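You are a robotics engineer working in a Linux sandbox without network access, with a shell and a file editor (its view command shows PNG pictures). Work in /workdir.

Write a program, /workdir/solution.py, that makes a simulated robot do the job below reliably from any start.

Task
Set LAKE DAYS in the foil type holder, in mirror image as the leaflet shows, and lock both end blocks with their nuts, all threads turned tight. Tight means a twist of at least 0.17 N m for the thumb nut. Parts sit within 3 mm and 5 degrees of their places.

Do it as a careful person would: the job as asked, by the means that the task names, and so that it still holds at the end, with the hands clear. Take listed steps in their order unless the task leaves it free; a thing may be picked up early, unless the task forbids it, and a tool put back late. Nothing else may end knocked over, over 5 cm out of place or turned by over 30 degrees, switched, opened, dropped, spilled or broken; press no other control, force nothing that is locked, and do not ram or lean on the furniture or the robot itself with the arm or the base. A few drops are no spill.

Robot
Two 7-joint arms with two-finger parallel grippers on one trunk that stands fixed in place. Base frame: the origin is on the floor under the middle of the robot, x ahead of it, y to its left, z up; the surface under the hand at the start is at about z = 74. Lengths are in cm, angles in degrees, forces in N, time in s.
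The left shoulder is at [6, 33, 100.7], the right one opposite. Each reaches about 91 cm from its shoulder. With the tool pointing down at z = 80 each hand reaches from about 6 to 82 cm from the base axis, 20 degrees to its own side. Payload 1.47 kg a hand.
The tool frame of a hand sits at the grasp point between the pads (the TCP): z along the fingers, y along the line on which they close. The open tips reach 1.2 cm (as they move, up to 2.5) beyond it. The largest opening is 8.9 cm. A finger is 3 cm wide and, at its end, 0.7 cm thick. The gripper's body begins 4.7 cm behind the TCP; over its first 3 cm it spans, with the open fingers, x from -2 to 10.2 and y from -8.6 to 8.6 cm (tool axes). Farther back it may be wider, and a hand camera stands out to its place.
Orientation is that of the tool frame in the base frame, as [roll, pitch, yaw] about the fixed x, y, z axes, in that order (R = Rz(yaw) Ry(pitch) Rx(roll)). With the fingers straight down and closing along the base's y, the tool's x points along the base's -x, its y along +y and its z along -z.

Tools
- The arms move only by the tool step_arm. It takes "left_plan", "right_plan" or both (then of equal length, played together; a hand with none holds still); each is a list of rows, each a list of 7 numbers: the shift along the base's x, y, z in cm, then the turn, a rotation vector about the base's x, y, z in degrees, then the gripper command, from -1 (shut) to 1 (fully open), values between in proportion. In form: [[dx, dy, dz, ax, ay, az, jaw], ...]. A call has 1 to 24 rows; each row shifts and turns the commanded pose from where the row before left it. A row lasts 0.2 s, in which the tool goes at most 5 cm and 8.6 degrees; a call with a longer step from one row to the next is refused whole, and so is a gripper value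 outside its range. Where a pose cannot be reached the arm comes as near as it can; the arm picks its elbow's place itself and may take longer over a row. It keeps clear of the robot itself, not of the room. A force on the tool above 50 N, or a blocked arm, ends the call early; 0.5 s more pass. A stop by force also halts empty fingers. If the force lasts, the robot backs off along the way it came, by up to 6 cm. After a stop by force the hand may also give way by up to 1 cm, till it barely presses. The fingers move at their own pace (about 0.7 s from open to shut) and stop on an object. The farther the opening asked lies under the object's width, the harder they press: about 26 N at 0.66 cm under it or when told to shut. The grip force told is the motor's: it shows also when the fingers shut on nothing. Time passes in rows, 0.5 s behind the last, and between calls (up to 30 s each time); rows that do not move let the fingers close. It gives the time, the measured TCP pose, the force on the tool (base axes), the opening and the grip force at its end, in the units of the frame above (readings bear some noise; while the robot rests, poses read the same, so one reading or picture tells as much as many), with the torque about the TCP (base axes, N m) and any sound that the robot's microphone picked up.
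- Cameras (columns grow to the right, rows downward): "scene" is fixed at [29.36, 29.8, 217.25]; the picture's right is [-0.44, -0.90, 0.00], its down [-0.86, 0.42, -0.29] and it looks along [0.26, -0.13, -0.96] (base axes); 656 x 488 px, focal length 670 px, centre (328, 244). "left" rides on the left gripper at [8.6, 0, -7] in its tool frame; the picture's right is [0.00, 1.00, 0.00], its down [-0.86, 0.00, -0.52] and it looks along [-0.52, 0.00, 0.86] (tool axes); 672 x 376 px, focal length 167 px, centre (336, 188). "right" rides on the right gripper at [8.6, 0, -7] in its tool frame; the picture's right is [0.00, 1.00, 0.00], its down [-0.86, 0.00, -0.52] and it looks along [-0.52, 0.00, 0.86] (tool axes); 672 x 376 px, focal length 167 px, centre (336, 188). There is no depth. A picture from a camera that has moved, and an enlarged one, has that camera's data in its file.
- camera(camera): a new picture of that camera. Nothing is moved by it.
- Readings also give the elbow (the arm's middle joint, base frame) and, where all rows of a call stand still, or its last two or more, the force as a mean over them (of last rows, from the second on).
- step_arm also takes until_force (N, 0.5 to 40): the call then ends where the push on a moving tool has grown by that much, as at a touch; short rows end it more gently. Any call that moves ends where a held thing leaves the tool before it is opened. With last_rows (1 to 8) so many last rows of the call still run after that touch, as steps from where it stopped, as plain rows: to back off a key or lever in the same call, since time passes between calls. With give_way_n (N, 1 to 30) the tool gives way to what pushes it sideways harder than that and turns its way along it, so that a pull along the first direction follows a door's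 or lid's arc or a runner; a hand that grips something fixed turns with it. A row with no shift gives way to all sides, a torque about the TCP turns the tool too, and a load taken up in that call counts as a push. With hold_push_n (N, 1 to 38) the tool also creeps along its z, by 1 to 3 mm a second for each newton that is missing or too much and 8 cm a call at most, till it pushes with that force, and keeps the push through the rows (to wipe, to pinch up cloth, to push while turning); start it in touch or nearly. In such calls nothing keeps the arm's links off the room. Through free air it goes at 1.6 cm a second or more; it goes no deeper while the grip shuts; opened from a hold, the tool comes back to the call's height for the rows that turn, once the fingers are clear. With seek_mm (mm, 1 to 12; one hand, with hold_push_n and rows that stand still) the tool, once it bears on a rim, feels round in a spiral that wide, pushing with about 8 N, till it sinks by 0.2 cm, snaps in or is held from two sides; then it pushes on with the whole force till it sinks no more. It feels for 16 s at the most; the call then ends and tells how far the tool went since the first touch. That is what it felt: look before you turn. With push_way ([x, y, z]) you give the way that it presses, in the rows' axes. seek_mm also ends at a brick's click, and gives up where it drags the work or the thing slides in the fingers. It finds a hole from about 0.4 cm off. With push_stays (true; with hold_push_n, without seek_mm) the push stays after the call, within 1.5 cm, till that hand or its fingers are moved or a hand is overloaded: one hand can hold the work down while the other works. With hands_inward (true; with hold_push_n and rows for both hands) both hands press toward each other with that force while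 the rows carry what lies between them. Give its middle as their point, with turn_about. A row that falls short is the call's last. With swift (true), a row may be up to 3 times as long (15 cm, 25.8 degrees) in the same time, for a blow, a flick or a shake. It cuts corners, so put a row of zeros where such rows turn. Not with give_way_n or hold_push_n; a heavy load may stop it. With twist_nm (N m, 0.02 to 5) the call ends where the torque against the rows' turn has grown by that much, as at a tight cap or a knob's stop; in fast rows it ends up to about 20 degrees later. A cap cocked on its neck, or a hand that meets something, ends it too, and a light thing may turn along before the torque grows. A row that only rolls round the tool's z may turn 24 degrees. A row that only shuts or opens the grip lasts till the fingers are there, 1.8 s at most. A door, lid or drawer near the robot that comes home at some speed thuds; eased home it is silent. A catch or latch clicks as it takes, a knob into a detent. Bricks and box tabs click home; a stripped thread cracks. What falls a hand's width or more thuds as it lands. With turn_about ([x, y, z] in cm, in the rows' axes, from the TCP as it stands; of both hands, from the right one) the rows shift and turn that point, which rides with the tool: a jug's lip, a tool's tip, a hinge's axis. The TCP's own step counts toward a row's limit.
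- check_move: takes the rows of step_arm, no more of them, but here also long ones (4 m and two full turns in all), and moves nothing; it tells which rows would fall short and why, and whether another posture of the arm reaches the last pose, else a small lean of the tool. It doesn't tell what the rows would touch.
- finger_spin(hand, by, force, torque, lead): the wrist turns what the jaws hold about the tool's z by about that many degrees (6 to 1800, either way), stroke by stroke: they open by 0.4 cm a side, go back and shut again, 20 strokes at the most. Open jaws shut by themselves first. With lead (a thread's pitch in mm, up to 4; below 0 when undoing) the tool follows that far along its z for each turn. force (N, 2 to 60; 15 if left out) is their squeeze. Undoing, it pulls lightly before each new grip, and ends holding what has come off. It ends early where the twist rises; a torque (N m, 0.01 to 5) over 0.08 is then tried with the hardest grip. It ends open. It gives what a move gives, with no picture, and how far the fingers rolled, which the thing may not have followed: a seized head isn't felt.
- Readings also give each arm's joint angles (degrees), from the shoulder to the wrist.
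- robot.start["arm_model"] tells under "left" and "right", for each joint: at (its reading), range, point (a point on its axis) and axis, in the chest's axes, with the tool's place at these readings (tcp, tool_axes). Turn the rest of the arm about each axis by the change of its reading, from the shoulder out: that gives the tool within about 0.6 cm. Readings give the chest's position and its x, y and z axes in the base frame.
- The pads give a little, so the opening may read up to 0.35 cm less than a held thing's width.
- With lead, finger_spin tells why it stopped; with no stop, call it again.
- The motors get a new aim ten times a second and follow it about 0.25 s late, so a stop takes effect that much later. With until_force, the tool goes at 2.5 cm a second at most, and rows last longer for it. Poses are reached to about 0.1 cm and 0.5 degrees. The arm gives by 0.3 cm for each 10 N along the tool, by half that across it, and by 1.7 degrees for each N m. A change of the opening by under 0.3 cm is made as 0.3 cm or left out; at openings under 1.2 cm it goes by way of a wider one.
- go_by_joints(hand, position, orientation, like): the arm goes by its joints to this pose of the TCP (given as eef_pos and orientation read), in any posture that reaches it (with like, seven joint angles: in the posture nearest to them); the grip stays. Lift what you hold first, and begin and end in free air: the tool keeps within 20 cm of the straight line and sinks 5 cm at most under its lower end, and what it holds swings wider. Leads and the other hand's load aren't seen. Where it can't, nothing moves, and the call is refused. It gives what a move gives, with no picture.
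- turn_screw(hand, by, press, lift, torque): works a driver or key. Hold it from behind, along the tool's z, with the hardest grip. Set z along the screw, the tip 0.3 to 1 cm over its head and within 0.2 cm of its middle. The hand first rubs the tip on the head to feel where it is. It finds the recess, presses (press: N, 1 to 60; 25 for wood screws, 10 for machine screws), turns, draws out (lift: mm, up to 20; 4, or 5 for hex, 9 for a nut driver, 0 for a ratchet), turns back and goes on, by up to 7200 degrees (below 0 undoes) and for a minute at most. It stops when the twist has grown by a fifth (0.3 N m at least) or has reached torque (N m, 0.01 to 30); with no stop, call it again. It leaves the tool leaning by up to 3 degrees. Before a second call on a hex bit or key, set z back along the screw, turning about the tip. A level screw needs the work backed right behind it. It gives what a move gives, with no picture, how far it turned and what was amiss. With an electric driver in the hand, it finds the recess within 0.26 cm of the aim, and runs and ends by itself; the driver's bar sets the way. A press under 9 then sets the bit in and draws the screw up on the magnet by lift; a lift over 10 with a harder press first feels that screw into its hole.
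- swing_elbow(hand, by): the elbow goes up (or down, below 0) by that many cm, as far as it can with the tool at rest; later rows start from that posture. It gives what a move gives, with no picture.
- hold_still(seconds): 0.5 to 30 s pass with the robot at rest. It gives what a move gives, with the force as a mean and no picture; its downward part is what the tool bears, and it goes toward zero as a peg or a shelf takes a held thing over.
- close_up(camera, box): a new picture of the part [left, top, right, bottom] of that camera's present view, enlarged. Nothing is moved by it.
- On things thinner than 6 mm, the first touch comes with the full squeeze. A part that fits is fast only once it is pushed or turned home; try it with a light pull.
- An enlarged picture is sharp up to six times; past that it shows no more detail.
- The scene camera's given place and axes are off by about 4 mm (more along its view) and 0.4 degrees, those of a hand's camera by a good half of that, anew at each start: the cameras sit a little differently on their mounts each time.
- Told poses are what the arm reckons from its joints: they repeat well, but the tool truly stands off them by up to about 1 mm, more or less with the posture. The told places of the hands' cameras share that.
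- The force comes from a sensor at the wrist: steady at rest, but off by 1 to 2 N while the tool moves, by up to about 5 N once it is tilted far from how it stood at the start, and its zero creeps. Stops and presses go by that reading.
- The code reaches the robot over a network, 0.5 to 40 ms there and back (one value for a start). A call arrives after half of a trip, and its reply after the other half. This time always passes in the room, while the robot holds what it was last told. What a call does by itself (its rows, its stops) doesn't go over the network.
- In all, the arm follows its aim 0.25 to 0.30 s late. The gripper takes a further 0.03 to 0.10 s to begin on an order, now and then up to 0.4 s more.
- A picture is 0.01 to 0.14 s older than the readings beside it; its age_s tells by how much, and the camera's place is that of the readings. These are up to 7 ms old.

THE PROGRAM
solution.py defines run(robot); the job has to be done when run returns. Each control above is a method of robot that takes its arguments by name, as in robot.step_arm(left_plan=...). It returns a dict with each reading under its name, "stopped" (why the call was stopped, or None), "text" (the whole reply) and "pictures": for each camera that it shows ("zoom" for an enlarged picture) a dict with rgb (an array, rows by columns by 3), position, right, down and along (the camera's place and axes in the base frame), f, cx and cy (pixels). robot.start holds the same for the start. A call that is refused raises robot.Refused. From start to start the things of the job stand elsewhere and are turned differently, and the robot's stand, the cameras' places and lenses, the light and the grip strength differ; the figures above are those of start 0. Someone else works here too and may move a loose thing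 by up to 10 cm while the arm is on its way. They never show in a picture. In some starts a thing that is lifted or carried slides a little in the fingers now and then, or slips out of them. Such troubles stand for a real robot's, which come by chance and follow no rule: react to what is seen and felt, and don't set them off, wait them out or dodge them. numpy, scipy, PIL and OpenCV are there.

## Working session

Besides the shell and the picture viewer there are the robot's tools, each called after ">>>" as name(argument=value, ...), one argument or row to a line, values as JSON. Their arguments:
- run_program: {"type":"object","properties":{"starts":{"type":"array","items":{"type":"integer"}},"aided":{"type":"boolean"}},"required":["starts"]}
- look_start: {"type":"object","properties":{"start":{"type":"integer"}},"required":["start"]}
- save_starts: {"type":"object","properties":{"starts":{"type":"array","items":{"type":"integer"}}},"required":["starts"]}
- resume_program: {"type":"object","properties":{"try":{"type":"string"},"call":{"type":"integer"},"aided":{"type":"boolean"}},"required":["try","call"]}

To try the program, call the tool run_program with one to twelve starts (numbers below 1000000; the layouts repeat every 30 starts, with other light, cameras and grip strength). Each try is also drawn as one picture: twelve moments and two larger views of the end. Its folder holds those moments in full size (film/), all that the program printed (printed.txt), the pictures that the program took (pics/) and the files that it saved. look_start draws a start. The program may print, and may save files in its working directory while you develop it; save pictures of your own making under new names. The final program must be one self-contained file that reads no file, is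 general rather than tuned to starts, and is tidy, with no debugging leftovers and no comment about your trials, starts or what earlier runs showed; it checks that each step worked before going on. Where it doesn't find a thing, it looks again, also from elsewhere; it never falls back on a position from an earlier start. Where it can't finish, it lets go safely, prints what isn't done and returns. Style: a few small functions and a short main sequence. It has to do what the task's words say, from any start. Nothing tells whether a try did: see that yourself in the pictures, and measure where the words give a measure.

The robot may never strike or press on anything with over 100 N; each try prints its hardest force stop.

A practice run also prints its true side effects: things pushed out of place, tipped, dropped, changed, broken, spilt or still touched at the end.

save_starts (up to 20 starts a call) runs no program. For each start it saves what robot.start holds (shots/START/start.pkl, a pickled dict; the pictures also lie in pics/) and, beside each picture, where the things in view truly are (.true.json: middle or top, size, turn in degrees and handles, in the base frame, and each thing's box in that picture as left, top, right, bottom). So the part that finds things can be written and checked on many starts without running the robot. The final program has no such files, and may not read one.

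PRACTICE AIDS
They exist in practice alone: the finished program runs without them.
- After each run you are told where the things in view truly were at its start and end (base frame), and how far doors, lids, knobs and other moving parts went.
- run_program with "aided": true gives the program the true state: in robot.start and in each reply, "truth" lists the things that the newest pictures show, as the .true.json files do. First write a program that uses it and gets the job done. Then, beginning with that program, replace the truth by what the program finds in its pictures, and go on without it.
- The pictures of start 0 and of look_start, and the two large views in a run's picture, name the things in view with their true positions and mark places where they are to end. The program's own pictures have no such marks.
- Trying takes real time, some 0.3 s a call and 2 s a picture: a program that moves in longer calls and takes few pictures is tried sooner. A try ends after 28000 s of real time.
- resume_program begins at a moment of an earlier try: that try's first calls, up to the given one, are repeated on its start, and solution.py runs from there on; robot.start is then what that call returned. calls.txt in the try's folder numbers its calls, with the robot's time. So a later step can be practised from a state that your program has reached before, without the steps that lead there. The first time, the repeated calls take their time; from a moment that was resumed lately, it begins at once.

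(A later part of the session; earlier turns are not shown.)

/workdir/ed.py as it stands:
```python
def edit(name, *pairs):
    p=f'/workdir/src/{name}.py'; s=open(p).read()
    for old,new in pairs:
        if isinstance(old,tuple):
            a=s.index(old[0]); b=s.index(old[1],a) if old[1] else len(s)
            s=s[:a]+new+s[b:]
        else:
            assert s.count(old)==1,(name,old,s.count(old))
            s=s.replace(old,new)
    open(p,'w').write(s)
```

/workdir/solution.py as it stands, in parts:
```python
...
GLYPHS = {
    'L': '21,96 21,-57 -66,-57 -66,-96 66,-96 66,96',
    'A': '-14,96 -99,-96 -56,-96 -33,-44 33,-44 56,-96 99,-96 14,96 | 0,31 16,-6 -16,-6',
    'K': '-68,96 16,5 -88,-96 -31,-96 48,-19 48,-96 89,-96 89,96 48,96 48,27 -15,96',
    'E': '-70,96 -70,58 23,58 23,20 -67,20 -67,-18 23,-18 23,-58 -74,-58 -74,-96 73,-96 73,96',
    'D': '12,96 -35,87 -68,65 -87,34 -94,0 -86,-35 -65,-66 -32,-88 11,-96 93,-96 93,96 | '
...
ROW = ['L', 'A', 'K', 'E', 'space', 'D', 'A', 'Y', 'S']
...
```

>>> run_program(
  starts=[60,61,62,63,64,65,66,67,68,69,70,72],
)

```text
start 60: the program ran to its end; ended at 1456 s after 595 calls; force stops 0; side effects: none; picture: runs/024_start60/film.png
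truly, at the start (base frame, cm): letter l type middle [72.5, 53.8, 74.8], turned 59.0 degrees; letter a type middle [52.2, -18.0, 75.2], turned -114.0 degrees; letter k type middle [62.5, 43.9, 76.8], turned -56.0 degrees; letter e type middle [65.1, -34.3, 76.4], turned 24.0 degrees; word space middle [50.8, -9.8, 75.0], turned -69.0 degrees; letter d type middle [82.0, 19.1, 76.4], turned -165.0 degrees; letter a type middle [73.2, 27.2, 76.4], turned 84.0 degrees; letter y type middle [58.4, 2.3, 76.4], turned -118.0 degrees; letter s type middle [69.1, -14.9, 76.8], turned 152.0 degrees; end block middle [77.5, -23.4, 76.5], turned -90.0 degrees; end block middle [77.5, 42.6, 76.5], turned -90.0 degrees; thumb nut middle [58.5, -7.2, 75.8], turned -168.0 degrees; thumb nut middle [82.2, 49.7, 75.8], turned -95.0 degrees; letter r type middle [60.8, -24.8, 76.8], turned -90.0 degrees; letter n type middle [60.8, 36.0, 76.8], turned -90.0 degrees; letter f type middle [67.2, 30.2, 76.8], turned -90.0 degrees
truly, at the end (base frame, cm): letter l type middle [65.0, 0.5, 78.0], turned -90.0 degrees; letter a type middle [65.0, 2.4, 78.0], turned -90.0 degrees; letter k type middle [64.9, 4.6, 78.0], turned -90.0 degrees; letter e type middle [65.0, 6.6, 78.0], turned -90.0 degrees; word space middle [65.0, 8.1, 77.8], turned -90.0 degrees; letter d type middle [65.0, 9.8, 78.0], turned -90.0 degrees; letter a type middle [65.0, 12.0, 78.0], turned -90.0 degrees; letter y type middle [65.0, 14.4, 78.0], turned -90.0 degrees; letter s type middle [65.0, 16.5, 78.0], turned -90.0 degrees; end block middle [65.0, -2.8, 77.3], turned -90.0 degrees; end block middle [65.0, 19.9, 77.3], turned 90.0 degrees; thumb nut middle [65.0, -3.9, 78.4], turned 120.0 degrees;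 thumb nut middle [65.0, 21.0, 78.4], turned -130.0 degrees; letter n type middle [60.8, 36.0, 76.8], turned -90.0 degrees; letter r type middle [60.8, -24.8, 76.8], turned -90.0 degrees
truly, parts that move: pick-up locker 13 door turns from 0 (shut) to 100 (open) degrees: 0 at the start, 0 to 0 on the way, 0 at the end; pick-up locker 17 door turns from 0 (shut) to 100 (open) degrees: 0 at the start, 0 to 0 on the way, 0 at the end
Trying again: an end block is not in the fingers as it should be.
Trying again: the left hand was stopped on its way: stopped in row 15 (left hand): the held thing left the tool; the commanded pose is now the measured one.
LAKE DAYS is set and both nuts are tight.

start 61: the program ran to its end; ended at 1123 s after 459 calls; force stops 0; side effects: none; picture: runs/024_start61/film.png
truly, at the start (base frame, cm): letter l type middle [70.4, 43.4, 76.4], turned -110.0 degrees; letter a type middle [52.2, -9.6, 75.2], turned -38.0 degrees; letter k type middle [75.9, 30.0, 76.4], turned 135.0 degrees; letter e type middle [55.0, -22.2, 76.4], turned 60.0 degrees; word space middle [80.7, -33.4, 76.2], turned -65.0 degrees; letter d type middle [82.6, 38.0, 76.4], turned -66.0 degrees; letter a type middle [55.0, 43.1, 76.4], turned 170.0 degrees; letter y type middle [51.5, -0.4, 75.2], turned 156.0 degrees; letter s type middle [65.2, -37.6, 76.4], turned 1.0 degrees; end block middle [77.5, -28.4, 76.5], turned -90.0 degrees; end block middle [77.5, 37.6, 76.5], turned -90.0 degrees; thumb nut middle [58.4, 5.2, 75.8], turned -10.0 degrees; thumb nut middle [59.9, 44.0, 75.8], turned -112.0 degrees; letter n type middle [60.8, 31.0, 76.8], turned -90.0 degrees; letter f type middle [67.2, 25.2, 76.8], turned -90.0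 degrees; letter r type middle [60.8, -29.8, 76.8], turned -90.0 degrees
truly, at the end (base frame, cm): letter l type middle [65.0, -4.6, 78.0], turned -90.0 degrees; letter a type middle [65.0, -2.6, 78.0], turned -90.0 degrees; letter k type middle [65.0, -0.5, 78.0], turned -90.0 degrees; letter e type middle [65.0, 1.4, 78.0], turned -90.0 degrees; word space middle [65.0, 2.9, 77.8], turned 90.0 degrees; letter d type middle [64.9, 4.7, 78.0], turned -90.0 degrees; letter a type middle [64.9, 6.9, 78.0], turned -90.0 degrees; letter y type middle [64.9, 9.2, 78.0], turned -90.0 degrees; letter s type middle [65.0, 11.3, 78.0], turned -90.0 degrees; end block middle [65.0, -7.9, 77.3], turned -90.0 degrees; end block middle [65.0, 14.8, 77.3], turned 90.0 degrees; thumb nut middle [65.0, -8.9, 78.4], turned -35.0 degrees; thumb nut middle [65.0, 16.0, 78.4], turned -130.0 degrees; letter n type middle [60.8, 31.0, 76.8], turned -90.0 degrees; letter r type middle [60.8, -29.8, 76.8], turned -90.0 degrees
LAKE DAYS is set and both nuts are tight.

start 62: the program ran to its end; ended at 1044 s after 454 calls; force stops 0; side effects: none; picture: runs/024_start62/film.png
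truly, at the start (base frame, cm): letter l type middle [76.9, 29.9, 76.4], turned -52.0 degrees; letter a type middle [47.1, -21.0, 75.6], turned 69.0 degrees; letter k type middle [49.7, 25.7, 76.4], turned -175.0 degrees; letter e type middle [68.4, -27.2, 76.4], turned -61.0 degrees; word space middle [52.1, -12.1, 76.2], turned -58.0 degrees; letter d type middle [63.2, 23.3, 76.8], turned 158.0 degrees; letter a type middle [67.7, 39.5, 75.1], turned -93.0 degrees; letter y type middle [77.9, -38.1, 76.4], turned 142.0 degrees; letter s type middle [53.9, -19.7, 76.4], turned -84.0 degrees; end block middle [72.5, -38.4, 76.5], turned -90.0 degrees; end block middle [72.5, 27.6, 76.5], turned -90.0 degrees; thumb nut middle [48.2, -32.5, 75.3], turned -91.0 degrees; thumb nut middle [49.4, 17.6, 75.8], turned 141.0 degrees; letter n type middle [55.8, 21.0, 76.8], turned -90.0 degrees; letter f type middle [62.2, 15.2, 76.8], turned -90.0 degrees; type holder middle [65.2, -6.5, 77.0], turned -90.0 degrees
truly, at the end (base frame, cm): letter l type middle [60.0, -14.6, 78.0], turned -90.0 degrees; letter a type middle [60.0, -12.6, 78.0], turned -90.0 degrees; letter k type middle [60.0, -10.4, 78.0], turned -90.0 degrees; letter e type middle [60.0, -8.4, 78.0], turned -90.0 degrees; word space middle [60.0, -6.9, 77.8], turned -90.0 degrees; letter d type middle [60.0, -5.2, 78.0], turned -90.0 degrees; letter a type middle [60.0, -3.0, 78.0], turned -90.0 degrees; letter y type middle [60.0, -0.7, 78.0], turned -90.0 degrees; letter s type middle [60.0, 1.4, 78.0], turned -90.0 degrees; end block middle [60.0, -17.9, 77.3], turned -90.0 degrees; end block middle [60.0, 4.8, 77.3], turned 90.0 degrees; thumb nut middle [60.0, -19.0, 78.4], turned -179.0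 degrees; thumb nut middle [60.0, 5.9, 78.4], turned 108.0 degrees; letter r type middle [55.8, -39.8, 76.8], turned -90.0 degrees; letter n type middle [55.8, 21.0, 76.8], turned -90.0 degrees
Trying again: the type A is not where it was.
LAKE DAYS is set and both nuts are tight.

start 63: the program ran to its end; ended at 1851 s after 894 calls; force stops 0; side effects: none; picture: runs/024_start63/film.png
truly, at the start (base frame, cm): letter l type middle [78.0, 29.1, 76.4], turned -30.0 degrees; letter a type middle [46.5, -35.1, 75.1], turned 47.0 degrees; letter k type middle [72.9, 39.7, 75.2], turned -179.0 degrees; letter e type middle [49.5, -16.1, 76.4], turned 88.0 degrees; word space middle [60.9, -31.0, 76.6], turned -17.0 degrees; letter d type middle [50.9, 4.0, 76.4], turned -115.0 degrees; letter a type middle [57.8, 32.6, 76.4], turned 0.0 degrees; letter y type middle [55.0, -46.5, 76.4], turned -114.0 degrees; letter s type middle [68.2, -27.2, 76.4], turned -37.0 degrees; end block middle [72.5, -38.4, 76.5], turned -90.0 degrees; end block middle [72.5, 27.6, 76.5], turned -90.0 degrees; thumb nut middle [63.2, -48.9, 75.8], turned 21.0 degrees; thumb nut middle [47.8, 16.5, 74.6], turned 16.0 degrees; letter n type middle [55.8, 21.0, 76.8], turned -90.0 degrees; letter f type middle [62.2, 15.2, 76.8], turned -90.0 degrees; type holder middle [65.2, -6.5, 77.0], turned -90.0 degrees
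truly, at the end (base frame, cm): letter l type middle [60.0, -14.6, 78.0], turned -90.0 degrees; letter a type middle [60.0, -12.7, 78.0], turned -90.0 degrees; letter k type middle [60.0, -10.5, 78.0], turned -90.0 degrees; letter e type middle [60.0, -8.6, 78.0], turned -90.0 degrees; word space middle [60.0, -7.1, 77.8], turned 90.0 degrees; letter d type middle [60.0, -5.4, 78.0], turned -90.0 degrees; letter a type middle [59.9, -3.1, 78.0], turned -90.0 degrees; letter y type middle [59.9, -0.8, 78.0], turned -90.0 degrees; letter s type middle [60.0, 1.3, 78.0], turned -90.0 degrees; end block middle [60.0, -17.9, 77.3], turned -90.0 degrees; end block middle [60.0, 4.9, 77.3], turned 90.0 degrees; thumb nut middle [60.0, -19.0, 78.4], turned 21.0 degrees; thumb nut middle [60.0, 5.9, 78.4], turned -105.0 degrees; letter r type middle [55.8, -39.8, 76.8], turned -90.0 degrees; letter n type middle [55.8, 21.0, 76.8], turned -90.0 degrees
Trying again: the fingers did not shut squarely on an end block.
Trying again: the left hand was stopped on its way: the arm fell short.
Trying again: the word space is out of its place in the holder.
Trying again: the word space is out of its place in the holder.
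Trying again: the word space is out of its place in the holder.
Trying again: the right hand was stopped on its way: stopped in row 4 (right hand): the held thing left the tool; the commanded pose is now the measured one.
Trying again: the left hand was stopped on its way: stopped in row 14 (left hand): the held thing left the tool; the commanded pose is now the measured one.
LAKE DAYS is set and both nuts are tight.

start 64: the program ran to its end; ended at 929 s after 394 calls; force stops 0; side effects: none; picture: runs/024_start64/film.png
truly, at the start (base frame, cm): letter l type middle [68.1, 27.3, 76.4], turned -105.0 degrees; letter a type middle [46.9, -19.0, 75.2], turned -32.0 degrees; letter k type middle [76.0, 40.0, 76.4], turned 5.0 degrees; letter e type middle [53.5, -17.4, 76.4], turned 68.0 degrees; word space middle [54.5, -24.8, 76.6], turned -9.0 degrees; letter d type middle [77.1, 34.5, 76.4], turned 31.0 degrees; letter a type middle [63.9, 26.4, 76.8], turned 32.0 degrees; letter y type middle [46.8, -26.9, 75.2], turned -87.0 degrees; letter s type middle [75.5, -40.3, 76.4], turned -167.0 degrees; end block middle [72.5, -33.4, 76.5], turned -90.0 degrees; end block middle [72.5, 32.6, 76.5], turned -90.0 degrees; thumb nut middle [66.6, -43.7, 75.8], turned -124.0 degrees; thumb nut middle [77.0, 18.0, 75.8], turned -16.0 degrees; type holder middle [65.2, -1.5, 77.0], turned -90.0 degrees; letter r type middle [55.8, -34.8, 76.8], turned -90.0 degrees; blue job board middle [75.5, -1.5, 75.0], turned -90.0 degrees
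truly, at the end (base frame, cm): letter l type middle [60.0, -9.6, 78.0], turned -90.0 degrees; letter a type middle [60.0, -7.6, 78.0], turned -90.0 degrees; letter k type middle [60.0, -5.4, 78.0], turned -90.0 degrees; letter e type middle [60.0, -3.5, 78.0], turned -90.0 degrees; word space middle [60.0, -2.1, 77.8], turned 90.0 degrees; letter d type middle [60.0, -0.2, 78.0], turned -90.0 degrees; letter a type middle [60.0, 2.0, 78.0], turned -90.0 degrees; letter y type middle [60.0, 4.3, 78.0], turned -90.0 degrees; letter s type middle [60.0, 6.4, 78.0], turned -90.0 degrees; end block middle [60.0, -12.9, 77.3], turned -90.0 degrees; end block middle [60.0, 9.9, 77.3], turned 90.0 degrees; thumb nut middle [60.0, -13.9, 78.4], turned -126.0 degrees; thumb nut middle [60.0, 11.0, 78.4], turned -33.0 degrees; letter r type middle [55.8, -34.8, 76.8], turned -90.0 degrees; letter n type middle [55.8, 26.0, 76.8], turned -90.0 degrees
LAKE DAYS is set and both nuts are tight.

start 65: the program ran to its end; ended at 1188 s after 530 calls; force stops 0; side effects: none; picture: runs/024_start65/film.png
truly, at the start (base frame, cm): letter l type middle [56.3, 27.2, 76.8], turned 61.0 degrees; letter a type middle [74.7, -31.6, 76.4], turned -75.0 degrees; letter k type middle [50.6, 32.7, 76.4], turned 68.0 degrees; letter e type middle [50.6, -16.4, 76.4], turned -123.0 degrees; word space middle [58.8, -26.8, 76.6], turned -21.0 degrees; letter d type middle [51.9, 1.0, 76.4], turned 43.0 degrees; letter a type middle [45.9, 6.2, 75.2], turned 128.0 degrees; letter y type middle [59.9, -45.7, 76.4], turned -107.0 degrees; letter s type middle [47.2, -35.9, 75.2], turned 135.0 degrees; end block middle [72.5, -38.4, 76.5], turned -90.0 degrees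; end block middle [72.5, 27.6, 76.5], turned -90.0 degrees; thumb nut middle [54.4, -45.3, 75.8], turned -21.0 degrees; thumb nut middle [77.3, -1.0, 75.8], turned 83.0 degrees; letter n type middle [55.8, 21.0, 76.8], turned -90.0 degrees; letter f type middle [62.2, 15.2, 76.8], turned -90.0 degrees; letter r type middle [55.8, -39.8, 76.8], turned -90.0 degrees
truly, at the end (base frame, cm): letter l type middle [60.0, -14.5, 78.0], turned -90.0 degrees; letter a type middle [60.0, -12.6, 78.0], turned -90.0 degrees; letter k type middle [60.0, -10.5, 78.0], turned -90.0 degrees; letter e type middle [60.0, -8.6, 78.0], turned -90.0 degrees; word space middle [60.0, -7.1, 77.8], turned 90.0 degrees; letter d type middle [60.0, -5.3, 78.0], turned -90.0 degrees; letter a type middle [60.0, -3.1, 78.0], turned -90.0 degrees; letter y type middle [60.0, -0.8, 78.0], turned -90.0 degrees; letter s type middle [60.0, 1.3, 78.0], turned -90.0 degrees; end block middle [60.0, -17.8, 77.3], turned -90.0 degrees; end block middle [60.0, 4.9, 77.3], turned 90.0 degrees; thumb nut middle [60.0, -18.9, 78.4], turned -111.0 degrees; thumb nut middle [60.0, 6.0, 78.4], turned -98.0 degrees; letter r type middle [55.8, -39.8, 76.8], turned -90.0 degrees; letter n type middle [55.8, 21.0, 76.8], turned -90.0 degrees
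Trying again: the type A is out of its place in the holder.
Trying again: a thumb nut is not where it was.
LAKE DAYS is set and both nuts are tight.

start 66: the program ran to its end; ended at 890 s after 378 calls; force stops 0; side effects: none; picture: runs/024_start66/film.png
truly, at the start (base frame, cm): letter l type middle [68.6, 45.4, 76.4], turned -91.0 degrees; letter a type middle [61.8, -35.9, 76.4], turned 149.0 degrees; letter k type middle [52.3, 43.2, 76.4], turned 12.0 degrees; letter e type middle [76.5, -26.9, 76.4], turned 39.0 degrees; word space middle [72.5, -35.8, 76.2], turned -35.0 degrees; letter d type middle [46.4, 32.1, 75.2], turned 94.0 degrees; letter a type middle [69.9, 26.5, 76.4], turned 10.0 degrees; letter y type middle [46.2, -25.2, 75.2], turned 147.0 degrees; letter s type middle [68.2, -27.9, 76.4], turned 159.0 degrees; end block middle [72.5, -28.4, 76.5], turned -90.0 degrees; end block middle [72.5, 37.6, 76.5], turned -90.0 degrees; thumb nut middle [43.9, 6.0, 74.6], turned 126.0 degrees; thumb nut middle [59.0, 44.0, 75.8], turned -120.0 degrees; letter r type middle [55.8, -29.8, 76.8], turned -90.0 degrees; letter n type middle [55.8, 31.0, 76.8], turned -90.0 degrees; letter f type middle [62.2, 25.2, 76.8], turned -90.0 degrees
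truly, at the end (base frame, cm): letter l type middle [60.0, -4.6, 78.0], turned -90.0 degrees; letter a type middle [60.0, -2.6, 78.0], turned -90.0 degrees; letter k type middle [60.0, -0.5, 78.0], turned -90.0 degrees; letter e type middle [60.0, 1.4, 78.0], turned -90.0 degrees; word space middle [60.0, 2.9, 77.8], turned 90.0 degrees; letter d type middle [60.0, 4.7, 78.0], turned -90.0 degrees; letter a type middle [60.0, 6.9, 78.0], turned -90.0 degrees; letter y type middle [59.9, 9.2, 78.0], turned -90.0 degrees; letter s type middle [60.0, 11.4, 78.0], turned -90.0 degrees; end block middle [60.0, -7.9, 77.3], turned -90.0 degrees; end block middle [60.0, 14.8, 77.3], turned 90.0 degrees; thumb nut middle [60.0, -8.9, 78.4], turned 94.0 degrees; thumb nut middle [60.0, 16.0, 78.4], turned -135.0 degrees; letter n type middle [55.8, 31.0, 76.8], turned -90.0 degrees; letter r type middle [55.8, -29.8, 76.8], turned -90.0 degrees; letter f type middle [62.2, 25.2, 76.8], turned -90.0 degrees
LAKE DAYS is set and both nuts are tight.

start 67: the program ran to its end; ended at 1793 s after 752 calls; force stops 0; side effects: none; picture: runs/024_start67/film.png
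truly, at the start (base frame, cm): letter l type middle [56.9, 33.7, 74.8], turned -118.0 degrees; letter a type middle [46.5, -17.5, 75.2], turned 85.0 degrees; letter k type middle [61.4, 15.9, 76.8], turned -50.0 degrees; letter e type middle [69.9, -37.7, 76.4], turned 11.0 degrees; word space middle [49.7, -38.3, 76.2], turned 164.0 degrees; letter d type middle [69.5, 6.0, 76.4], turned -98.0 degrees; letter a type middle [75.9, 9.8, 76.4], turned 120.0 degrees; letter y type middle [60.0, -36.6, 76.8], turned -169.0 degrees; letter s type middle [76.8, -31.7, 76.4], turned -60.0 degrees; end block middle [72.5, -43.4, 76.5], turned -90.0 degrees; end block middle [72.5, 22.6, 76.5], turned -90.0 degrees; thumb nut middle [40.6, -21.8, 74.6], turned -114.0 degrees; thumb nut middle [67.3, 30.1, 75.8], turned -5.0 degrees; letter r type middle [55.8, -44.8, 76.8], turned -90.0 degrees; letter n type middle [55.8, 16.0, 76.8], turned -90.0 degrees; type holder middle [65.2, -11.5, 77.0], turned -90.0 degrees
truly, at the end (base frame, cm): letter l type middle [60.0, -19.6, 78.0], turned -90.0 degrees; letter a type middle [60.0, -8.1, 78.0], turned -90.0 degrees; letter k type middle [60.0, -15.5, 78.0], turned -90.0 degrees; letter e type middle [60.0, -13.5, 78.0], turned -89.0 degrees; word space middle [60.0, -12.0, 77.8], turned -89.0 degrees; letter d type middle [60.0, -10.3, 78.0], turned -90.0 degrees; letter a type middle [60.0, -17.6, 78.0], turned -90.0 degrees; letter y type middle [60.0, -5.8, 78.0], turned -90.0 degrees; letter s type middle [60.0, -3.6, 78.0], turned -90.0 degrees; end block middle [60.0, -22.9, 77.3], turned -89.0 degrees; end block middle [60.0, -0.2, 77.3], turned 90.0 degrees; thumb nut middle [60.0, -23.9, 78.4], turned -129.0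 degrees; thumb nut middle [60.0, 1.0, 78.4], turned -69.0 degrees; letter r type middle [55.8, -44.8, 76.8], turned -90.0 degrees
Trying again: the type L is not in the fingers as it should be.
Trying again: the left hand was stopped on its way: stopped in row 7 (left hand): the held thing left the tool; the commanded pose is now the measured one.
Trying again: the type Y is not in the fingers as it should be.
Trying again: the right hand was stopped on its way: stopped in row 7 (right hand): the held thing left the tool; the commanded pose is now the measured one.
Trying again: the left hand was stopped on its way: stopped in row 17 (left hand): the held thing left the tool; the commanded pose is now the measured one.
LAKE DAYS is set and both nuts are tight.

start 68: the program ran to its end; ended at 1044 s after 485 calls; force stops 0; side effects: none; picture: runs/024_start68/film.png
truly, at the start (base frame, cm): letter l type middle [63.6, 38.7, 76.4], turned -120.0 degrees; letter a type middle [47.5, -26.9, 75.8], turned 128.0 degrees; letter k type middle [68.2, 23.7, 76.4], turned 59.0 degrees; letter e type middle [64.6, -25.2, 76.8], turned 143.0 degrees; word space middle [51.9, -4.7, 76.2], turned -165.0 degrees; letter d type middle [50.7, 37.2, 76.4], turned -144.0 degrees; letter a type middle [49.3, 26.9, 76.4], turned -81.0 degrees; letter y type middle [67.9, -42.5, 76.4], turned -31.0 degrees; letter s type middle [75.1, -41.1, 76.4], turned -176.0 degrees; end block middle [72.5, -33.4, 76.5], turned -90.0 degrees; end block middle [72.5, 32.6, 76.5], turned -90.0 degrees; thumb nut middle [48.2, -15.7, 75.3], turned 32.0 degrees; thumb nut middle [72.2, 39.9, 75.8], turned 70.0 degrees; letter n type middle [55.8, 26.0, 76.8], turned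 -90.0 degrees; letter f type middle [62.2, 20.2, 76.8], turned -90.0 degrees; type holder middle [65.2, -1.5, 77.0], turned -90.0 degrees
truly, at the end (base frame, cm): letter l type middle [60.0, -9.6, 78.0], turned -90.0 degrees; letter a type middle [60.0, -7.5, 78.0], turned -90.0 degrees; letter k type middle [60.0, -5.4, 78.0], turned -90.0 degrees; letter e type middle [60.0, -3.5, 78.0], turned -90.0 degrees; word space middle [60.0, -2.0, 77.8], turned 90.0 degrees; letter d type middle [60.0, -0.3, 78.0], turned -90.0 degrees; letter a type middle [60.0, 1.9, 78.0], turned -90.0 degrees; letter y type middle [60.0, 4.2, 78.0], turned -90.0 degrees; letter s type middle [60.0, 6.4, 78.0], turned -90.0 degrees; end block middle [60.0, -12.9, 77.3], turned -90.0 degrees; end block middle [60.0, 9.9, 77.3], turned 90.0 degrees; thumb nut middle [60.0, -13.9, 78.4], turned 77.0 degrees; thumb nut middle [60.0, 11.0, 78.4], turned 51.0 degrees; letter r type middle [55.8, -34.8, 76.8], turned -90.0 degrees; letter n type middle [55.8, 26.0, 76.8], turned -90.0 degrees
Trying again: the word space is out of its place in the holder.
Trying again: the word space is not in the fingers as it should be.
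LAKE DAYS is set and both nuts are tight.

start 69: the program ran to its end; ended at 1191 s after 513 calls; force stops 0; side effects: none; picture: runs/024_start69/film.png
truly, at the start (base frame, cm): letter l type middle [77.0, 3.3, 76.4], turned 81.0 degrees; letter a type middle [46.7, -24.3, 75.2], turned -6.0 degrees; letter k type middle [50.4, 3.2, 76.4], turned -109.0 degrees; letter e type middle [57.9, -27.1, 76.8], turned -143.0 degrees; word space middle [76.3, -14.7, 76.2], turned 43.0 degrees; letter d type middle [46.3, 20.1, 75.1], turned 125.0 degrees; letter a type middle [61.1, 37.7, 76.4], turned 159.0 degrees; letter y type middle [68.4, -23.5, 76.4], turned 140.0 degrees; letter s type middle [49.6, -30.2, 76.4], turned -87.0 degrees; end block middle [72.5, -33.4, 76.5], turned -90.0 degrees; end block middle [72.5, 32.6, 76.5], turned -90.0 degrees; thumb nut middle [61.9, -43.6, 75.8], turned -46.0 degrees; thumb nut middle [76.1, 23.3, 75.8], turned -155.0 degrees; letter n type middle [55.8, 26.0, 76.8], turned -90.0 degrees; letter f type middle [62.2, 20.2, 76.8], turned -90.0 degrees; letter r type middle [55.8, -34.8, 76.8], turned -90.0 degrees
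truly, at the end (base frame, cm): letter l type middle [60.0, -9.5, 78.0], turned -90.0 degrees; letter a type middle [60.0, -7.6, 78.0], turned -90.0 degrees; letter k type middle [60.0, -5.4, 78.0], turned -90.0 degrees; letter e type middle [60.0, -3.5, 78.0], turned -90.0 degrees; word space middle [60.0, -2.0, 77.8], turned 90.0 degrees; letter d type middle [60.0, -0.3, 78.0], turned -90.0 degrees; letter a type middle [60.0, 2.0, 78.0], turned -90.0 degrees; letter y type middle [60.0, 4.3, 78.0], turned -90.0 degrees; letter s type middle [60.0, 6.4, 78.0], turned -90.0 degrees; end block middle [60.0, -12.9, 77.3], turned -90.0 degrees; end block middle [60.0, 9.8, 77.3], turned 90.0 degrees; thumb nut middle [60.0, -13.9, 78.4], turned -44.0 degrees; thumb nut middle [60.0, 11.0, 78.4], turned -174.0 degrees; letter r type middle [55.8, -34.8, 76.8], turned -90.0 degrees; letter n type middle [55.8, 26.0, 76.8], turned -90.0 degrees
Trying again: an end block sits too badly in the fingers to be set.
LAKE DAYS is set and both nuts are tight.

start 70: the program ran to its end; ended at 1574 s after 650 calls; force stops 0; side effects: none; picture: runs/024_start70/film.png
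truly, at the start (base frame, cm): letter l type middle [52.9, 10.5, 76.4], turned 173.0 degrees; letter a type middle [46.6, -13.0, 75.1], turned 169.0 degrees; letter k type middle [68.8, 41.0, 76.4], turned 97.0 degrees; letter e type middle [66.4, -44.1, 76.4], turned -158.0 degrees; word space middle [53.4, -14.1, 76.2], turned -29.0 degrees; letter d type middle [71.8, 22.0, 76.4], turned 115.0 degrees; letter a type middle [56.2, 39.7, 76.4], turned -48.0 degrees; letter y type middle [50.2, -18.2, 76.4], turned -98.0 degrees; letter s type middle [60.5, -41.4, 76.4], turned 76.0 degrees; end block middle [72.5, -33.4, 76.5], turned -90.0 degrees; end block middle [72.5, 32.6, 76.5], turned -90.0 degrees; thumb nut middle [50.4, -2.4, 75.8], turned 66.0 degrees; thumb nut middle [47.2, 14.5, 75.1], turned -90.0 degrees; letter r type middle [55.8, -34.8, 76.8], turned -90.0 degrees; type holder middle [65.2, -1.5, 77.0], turned -90.0 degrees; letter n type middle [55.8, 26.0, 76.8], turned -90.0 degrees
truly, at the end (base frame, cm): letter l type middle [60.0, -9.5, 78.0], turned -90.0 degrees; letter a type middle [60.0, -7.6, 78.0], turned -90.0 degrees; letter k type middle [60.0, -5.4, 78.0], turned -90.0 degrees; letter e type middle [60.0, -3.5, 78.0], turned -90.0 degrees; word space middle [60.0, -1.9, 77.8], turned -90.0 degrees; letter d type middle [60.0, -0.3, 78.0], turned -90.0 degrees; letter a type middle [60.0, 1.9, 78.0], turned -90.0 degrees; letter y type middle [60.0, 4.2, 78.0], turned -90.0 degrees; letter s type middle [60.0, 6.3, 78.0], turned -90.0 degrees; end block middle [60.0, -12.9, 77.3], turned -90.0 degrees; end block middle [60.0, 9.9, 77.3], turned 90.0 degrees; thumb nut middle [60.0, -13.9, 78.4], turned 33.0 degrees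; thumb nut middle [60.0, 11.0, 78.4], turned 5.0 degrees; letter r type middle [55.8, -34.8, 76.8], turned -90.0 degrees; letter n type middle [55.8, 26.0, 76.8], turned -90.0 degrees
Trying again: the type A is not where it was.
Trying again: the left hand was stopped on its way: stopped in row 4 (left hand): the held thing left the tool; the commanded pose is now the measured one.
Trying again: the right hand was stopped on its way: stopped in row 6 (right hand): the held thing left the tool; the commanded pose is now the measured one.
Trying again: an end block is not in the fingers as it should be.
LAKE DAYS is set and both nuts are tight.

start 72: the program ran to its end; ended at 960 s after 420 calls; force stops 0; side effects: none; picture: runs/024_start72/film.png
truly, at the start (base frame, cm): letter l type middle [52.9, 0.7, 76.4], turned -52.0 degrees; letter a type middle [53.5, -8.9, 76.4], turned 83.0 degrees; letter k type middle [69.8, 21.8, 76.4], turned 39.0 degrees; letter e type middle [73.9, -27.5, 76.4], turned -178.0 degrees; word space middle [77.8, -32.1, 76.2], turned -34.0 degrees; letter d type middle [47.1, 14.8, 75.2], turned -82.0 degrees; letter a type middle [57.7, 21.7, 76.8], turned 107.0 degrees; letter y type middle [49.1, -16.4, 76.4], turned 124.0 degrees; letter s type middle [75.0, -42.5, 76.4], turned -109.0 degrees; end block middle [72.5, -33.4, 76.5], turned -90.0 degrees; end block middle [72.5, 32.6, 76.5], turned -90.0 degrees; thumb nut middle [74.1, -20.6, 75.8], turned -80.0 degrees; thumb nut middle [40.9, 19.8, 74.6], turned -10.0 degrees; letter n type middle [55.8, 26.0, 76.8], turned -90.0 degrees; letter f type middle [62.2, 20.2, 76.8], turned -90.0 degrees; type holder middle [65.2, -1.5, 77.0],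 turned -90.0 degrees
truly, at the end (base frame, cm): letter l type middle [60.0, -9.6, 78.0], turned -90.0 degrees; letter a type middle [60.0, -7.7, 78.0], turned -90.0 degrees; letter k type middle [60.0, -5.4, 78.0], turned -90.0 degrees; letter e type middle [60.0, -3.5, 78.0], turned -90.0 degrees; word space middle [60.0, -2.0, 77.8], turned 90.0 degrees; letter d type middle [60.0, -0.2, 78.0], turned -90.0 degrees; letter a type middle [60.0, 2.0, 78.0], turned -90.0 degrees; letter y type middle [60.0, 4.3, 78.0], turned -90.0 degrees; letter s type middle [60.0, 6.4, 78.0], turned -90.0 degrees; end block middle [60.0, -12.9, 77.3], turned -90.0 degrees; end block middle [60.0, 9.9, 77.3], turned 90.0 degrees; thumb nut middle [60.0, -13.9, 78.4], turned -101.0 degrees; thumb nut middle [60.0, 11.0, 78.4], turned -33.0 degrees; letter r type middle [55.8, -34.8, 76.8], turned -90.0 degrees; letter n type middle [55.8, 26.0, 76.8], turned -90.0 degrees
Trying again: a thumb nut is not in the fingers as it should be.
LAKE DAYS is set and both nuts are tight.
```

View /workdir/runs/024_start67/film.png

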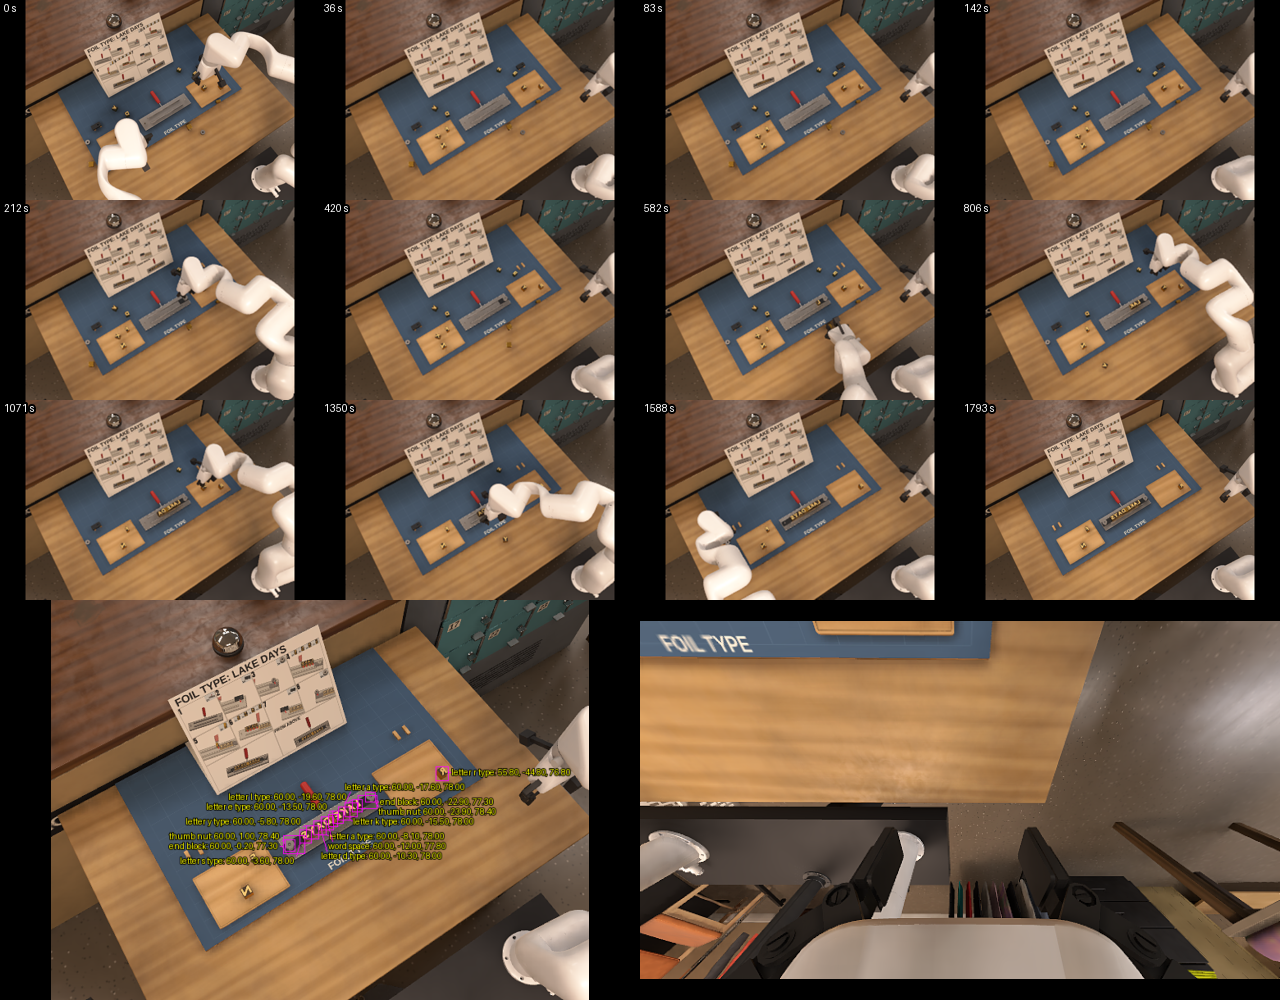

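```bash
cd /workdir && cp solution.py tmp/solution_024.py && cp -r src tmp/src_024
ls runs/024_start67/pics | wc -l; ls runs/024_start67/pics | tail -4; grep -c finger_spin runs/024_start*/calls.txt
```

```text
638
807_zoom.json
807_zoom.png
808_zoom.json
808_zoom.png
runs/024_start60/calls.txt:8
runs/024_start61/calls.txt:8
runs/024_start62/calls.txt:8
runs/024_start63/calls.txt:8
runs/024_start64/calls.txt:8
runs/024_start65/calls.txt:8
runs/024_start66/calls.txt:7
runs/024_start67/calls.txt:8
runs/024_start68/calls.txt:8
runs/024_start69/calls.txt:8
runs/024_start70/calls.txt:8
runs/024_start72/calls.txt:8
```

```bash
cd /workdir && cat > tmp/e1.py <<'EOF'
import sys; sys.path.insert(0,'/workdir')
from ed import edit
edit('g_stock', ("(0.15 if is_newest and piece.kind in ROW else 0.24)", "(0.16 if is_newest and piece.kind in GLYPHS else 0.24)"))
EOF
python3 tmp/e1.py; python3 final.py; diff solution.py tmp/solution_024.py; df -h /workdir | tail -1; du -sh runs
```

```text
1738 lines False
1281c1281
<     return is_seen(piece) and np.linalg.norm(off) < (0.16 if is_newest and piece.kind in GLYPHS else 0.24)
---
>     return is_seen(piece) and np.linalg.norm(off) < (0.15 if is_newest and piece.kind in ROW else 0.24)
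/dev/vda        252G  6.8G   75G   9% /
5.2G	runs
```

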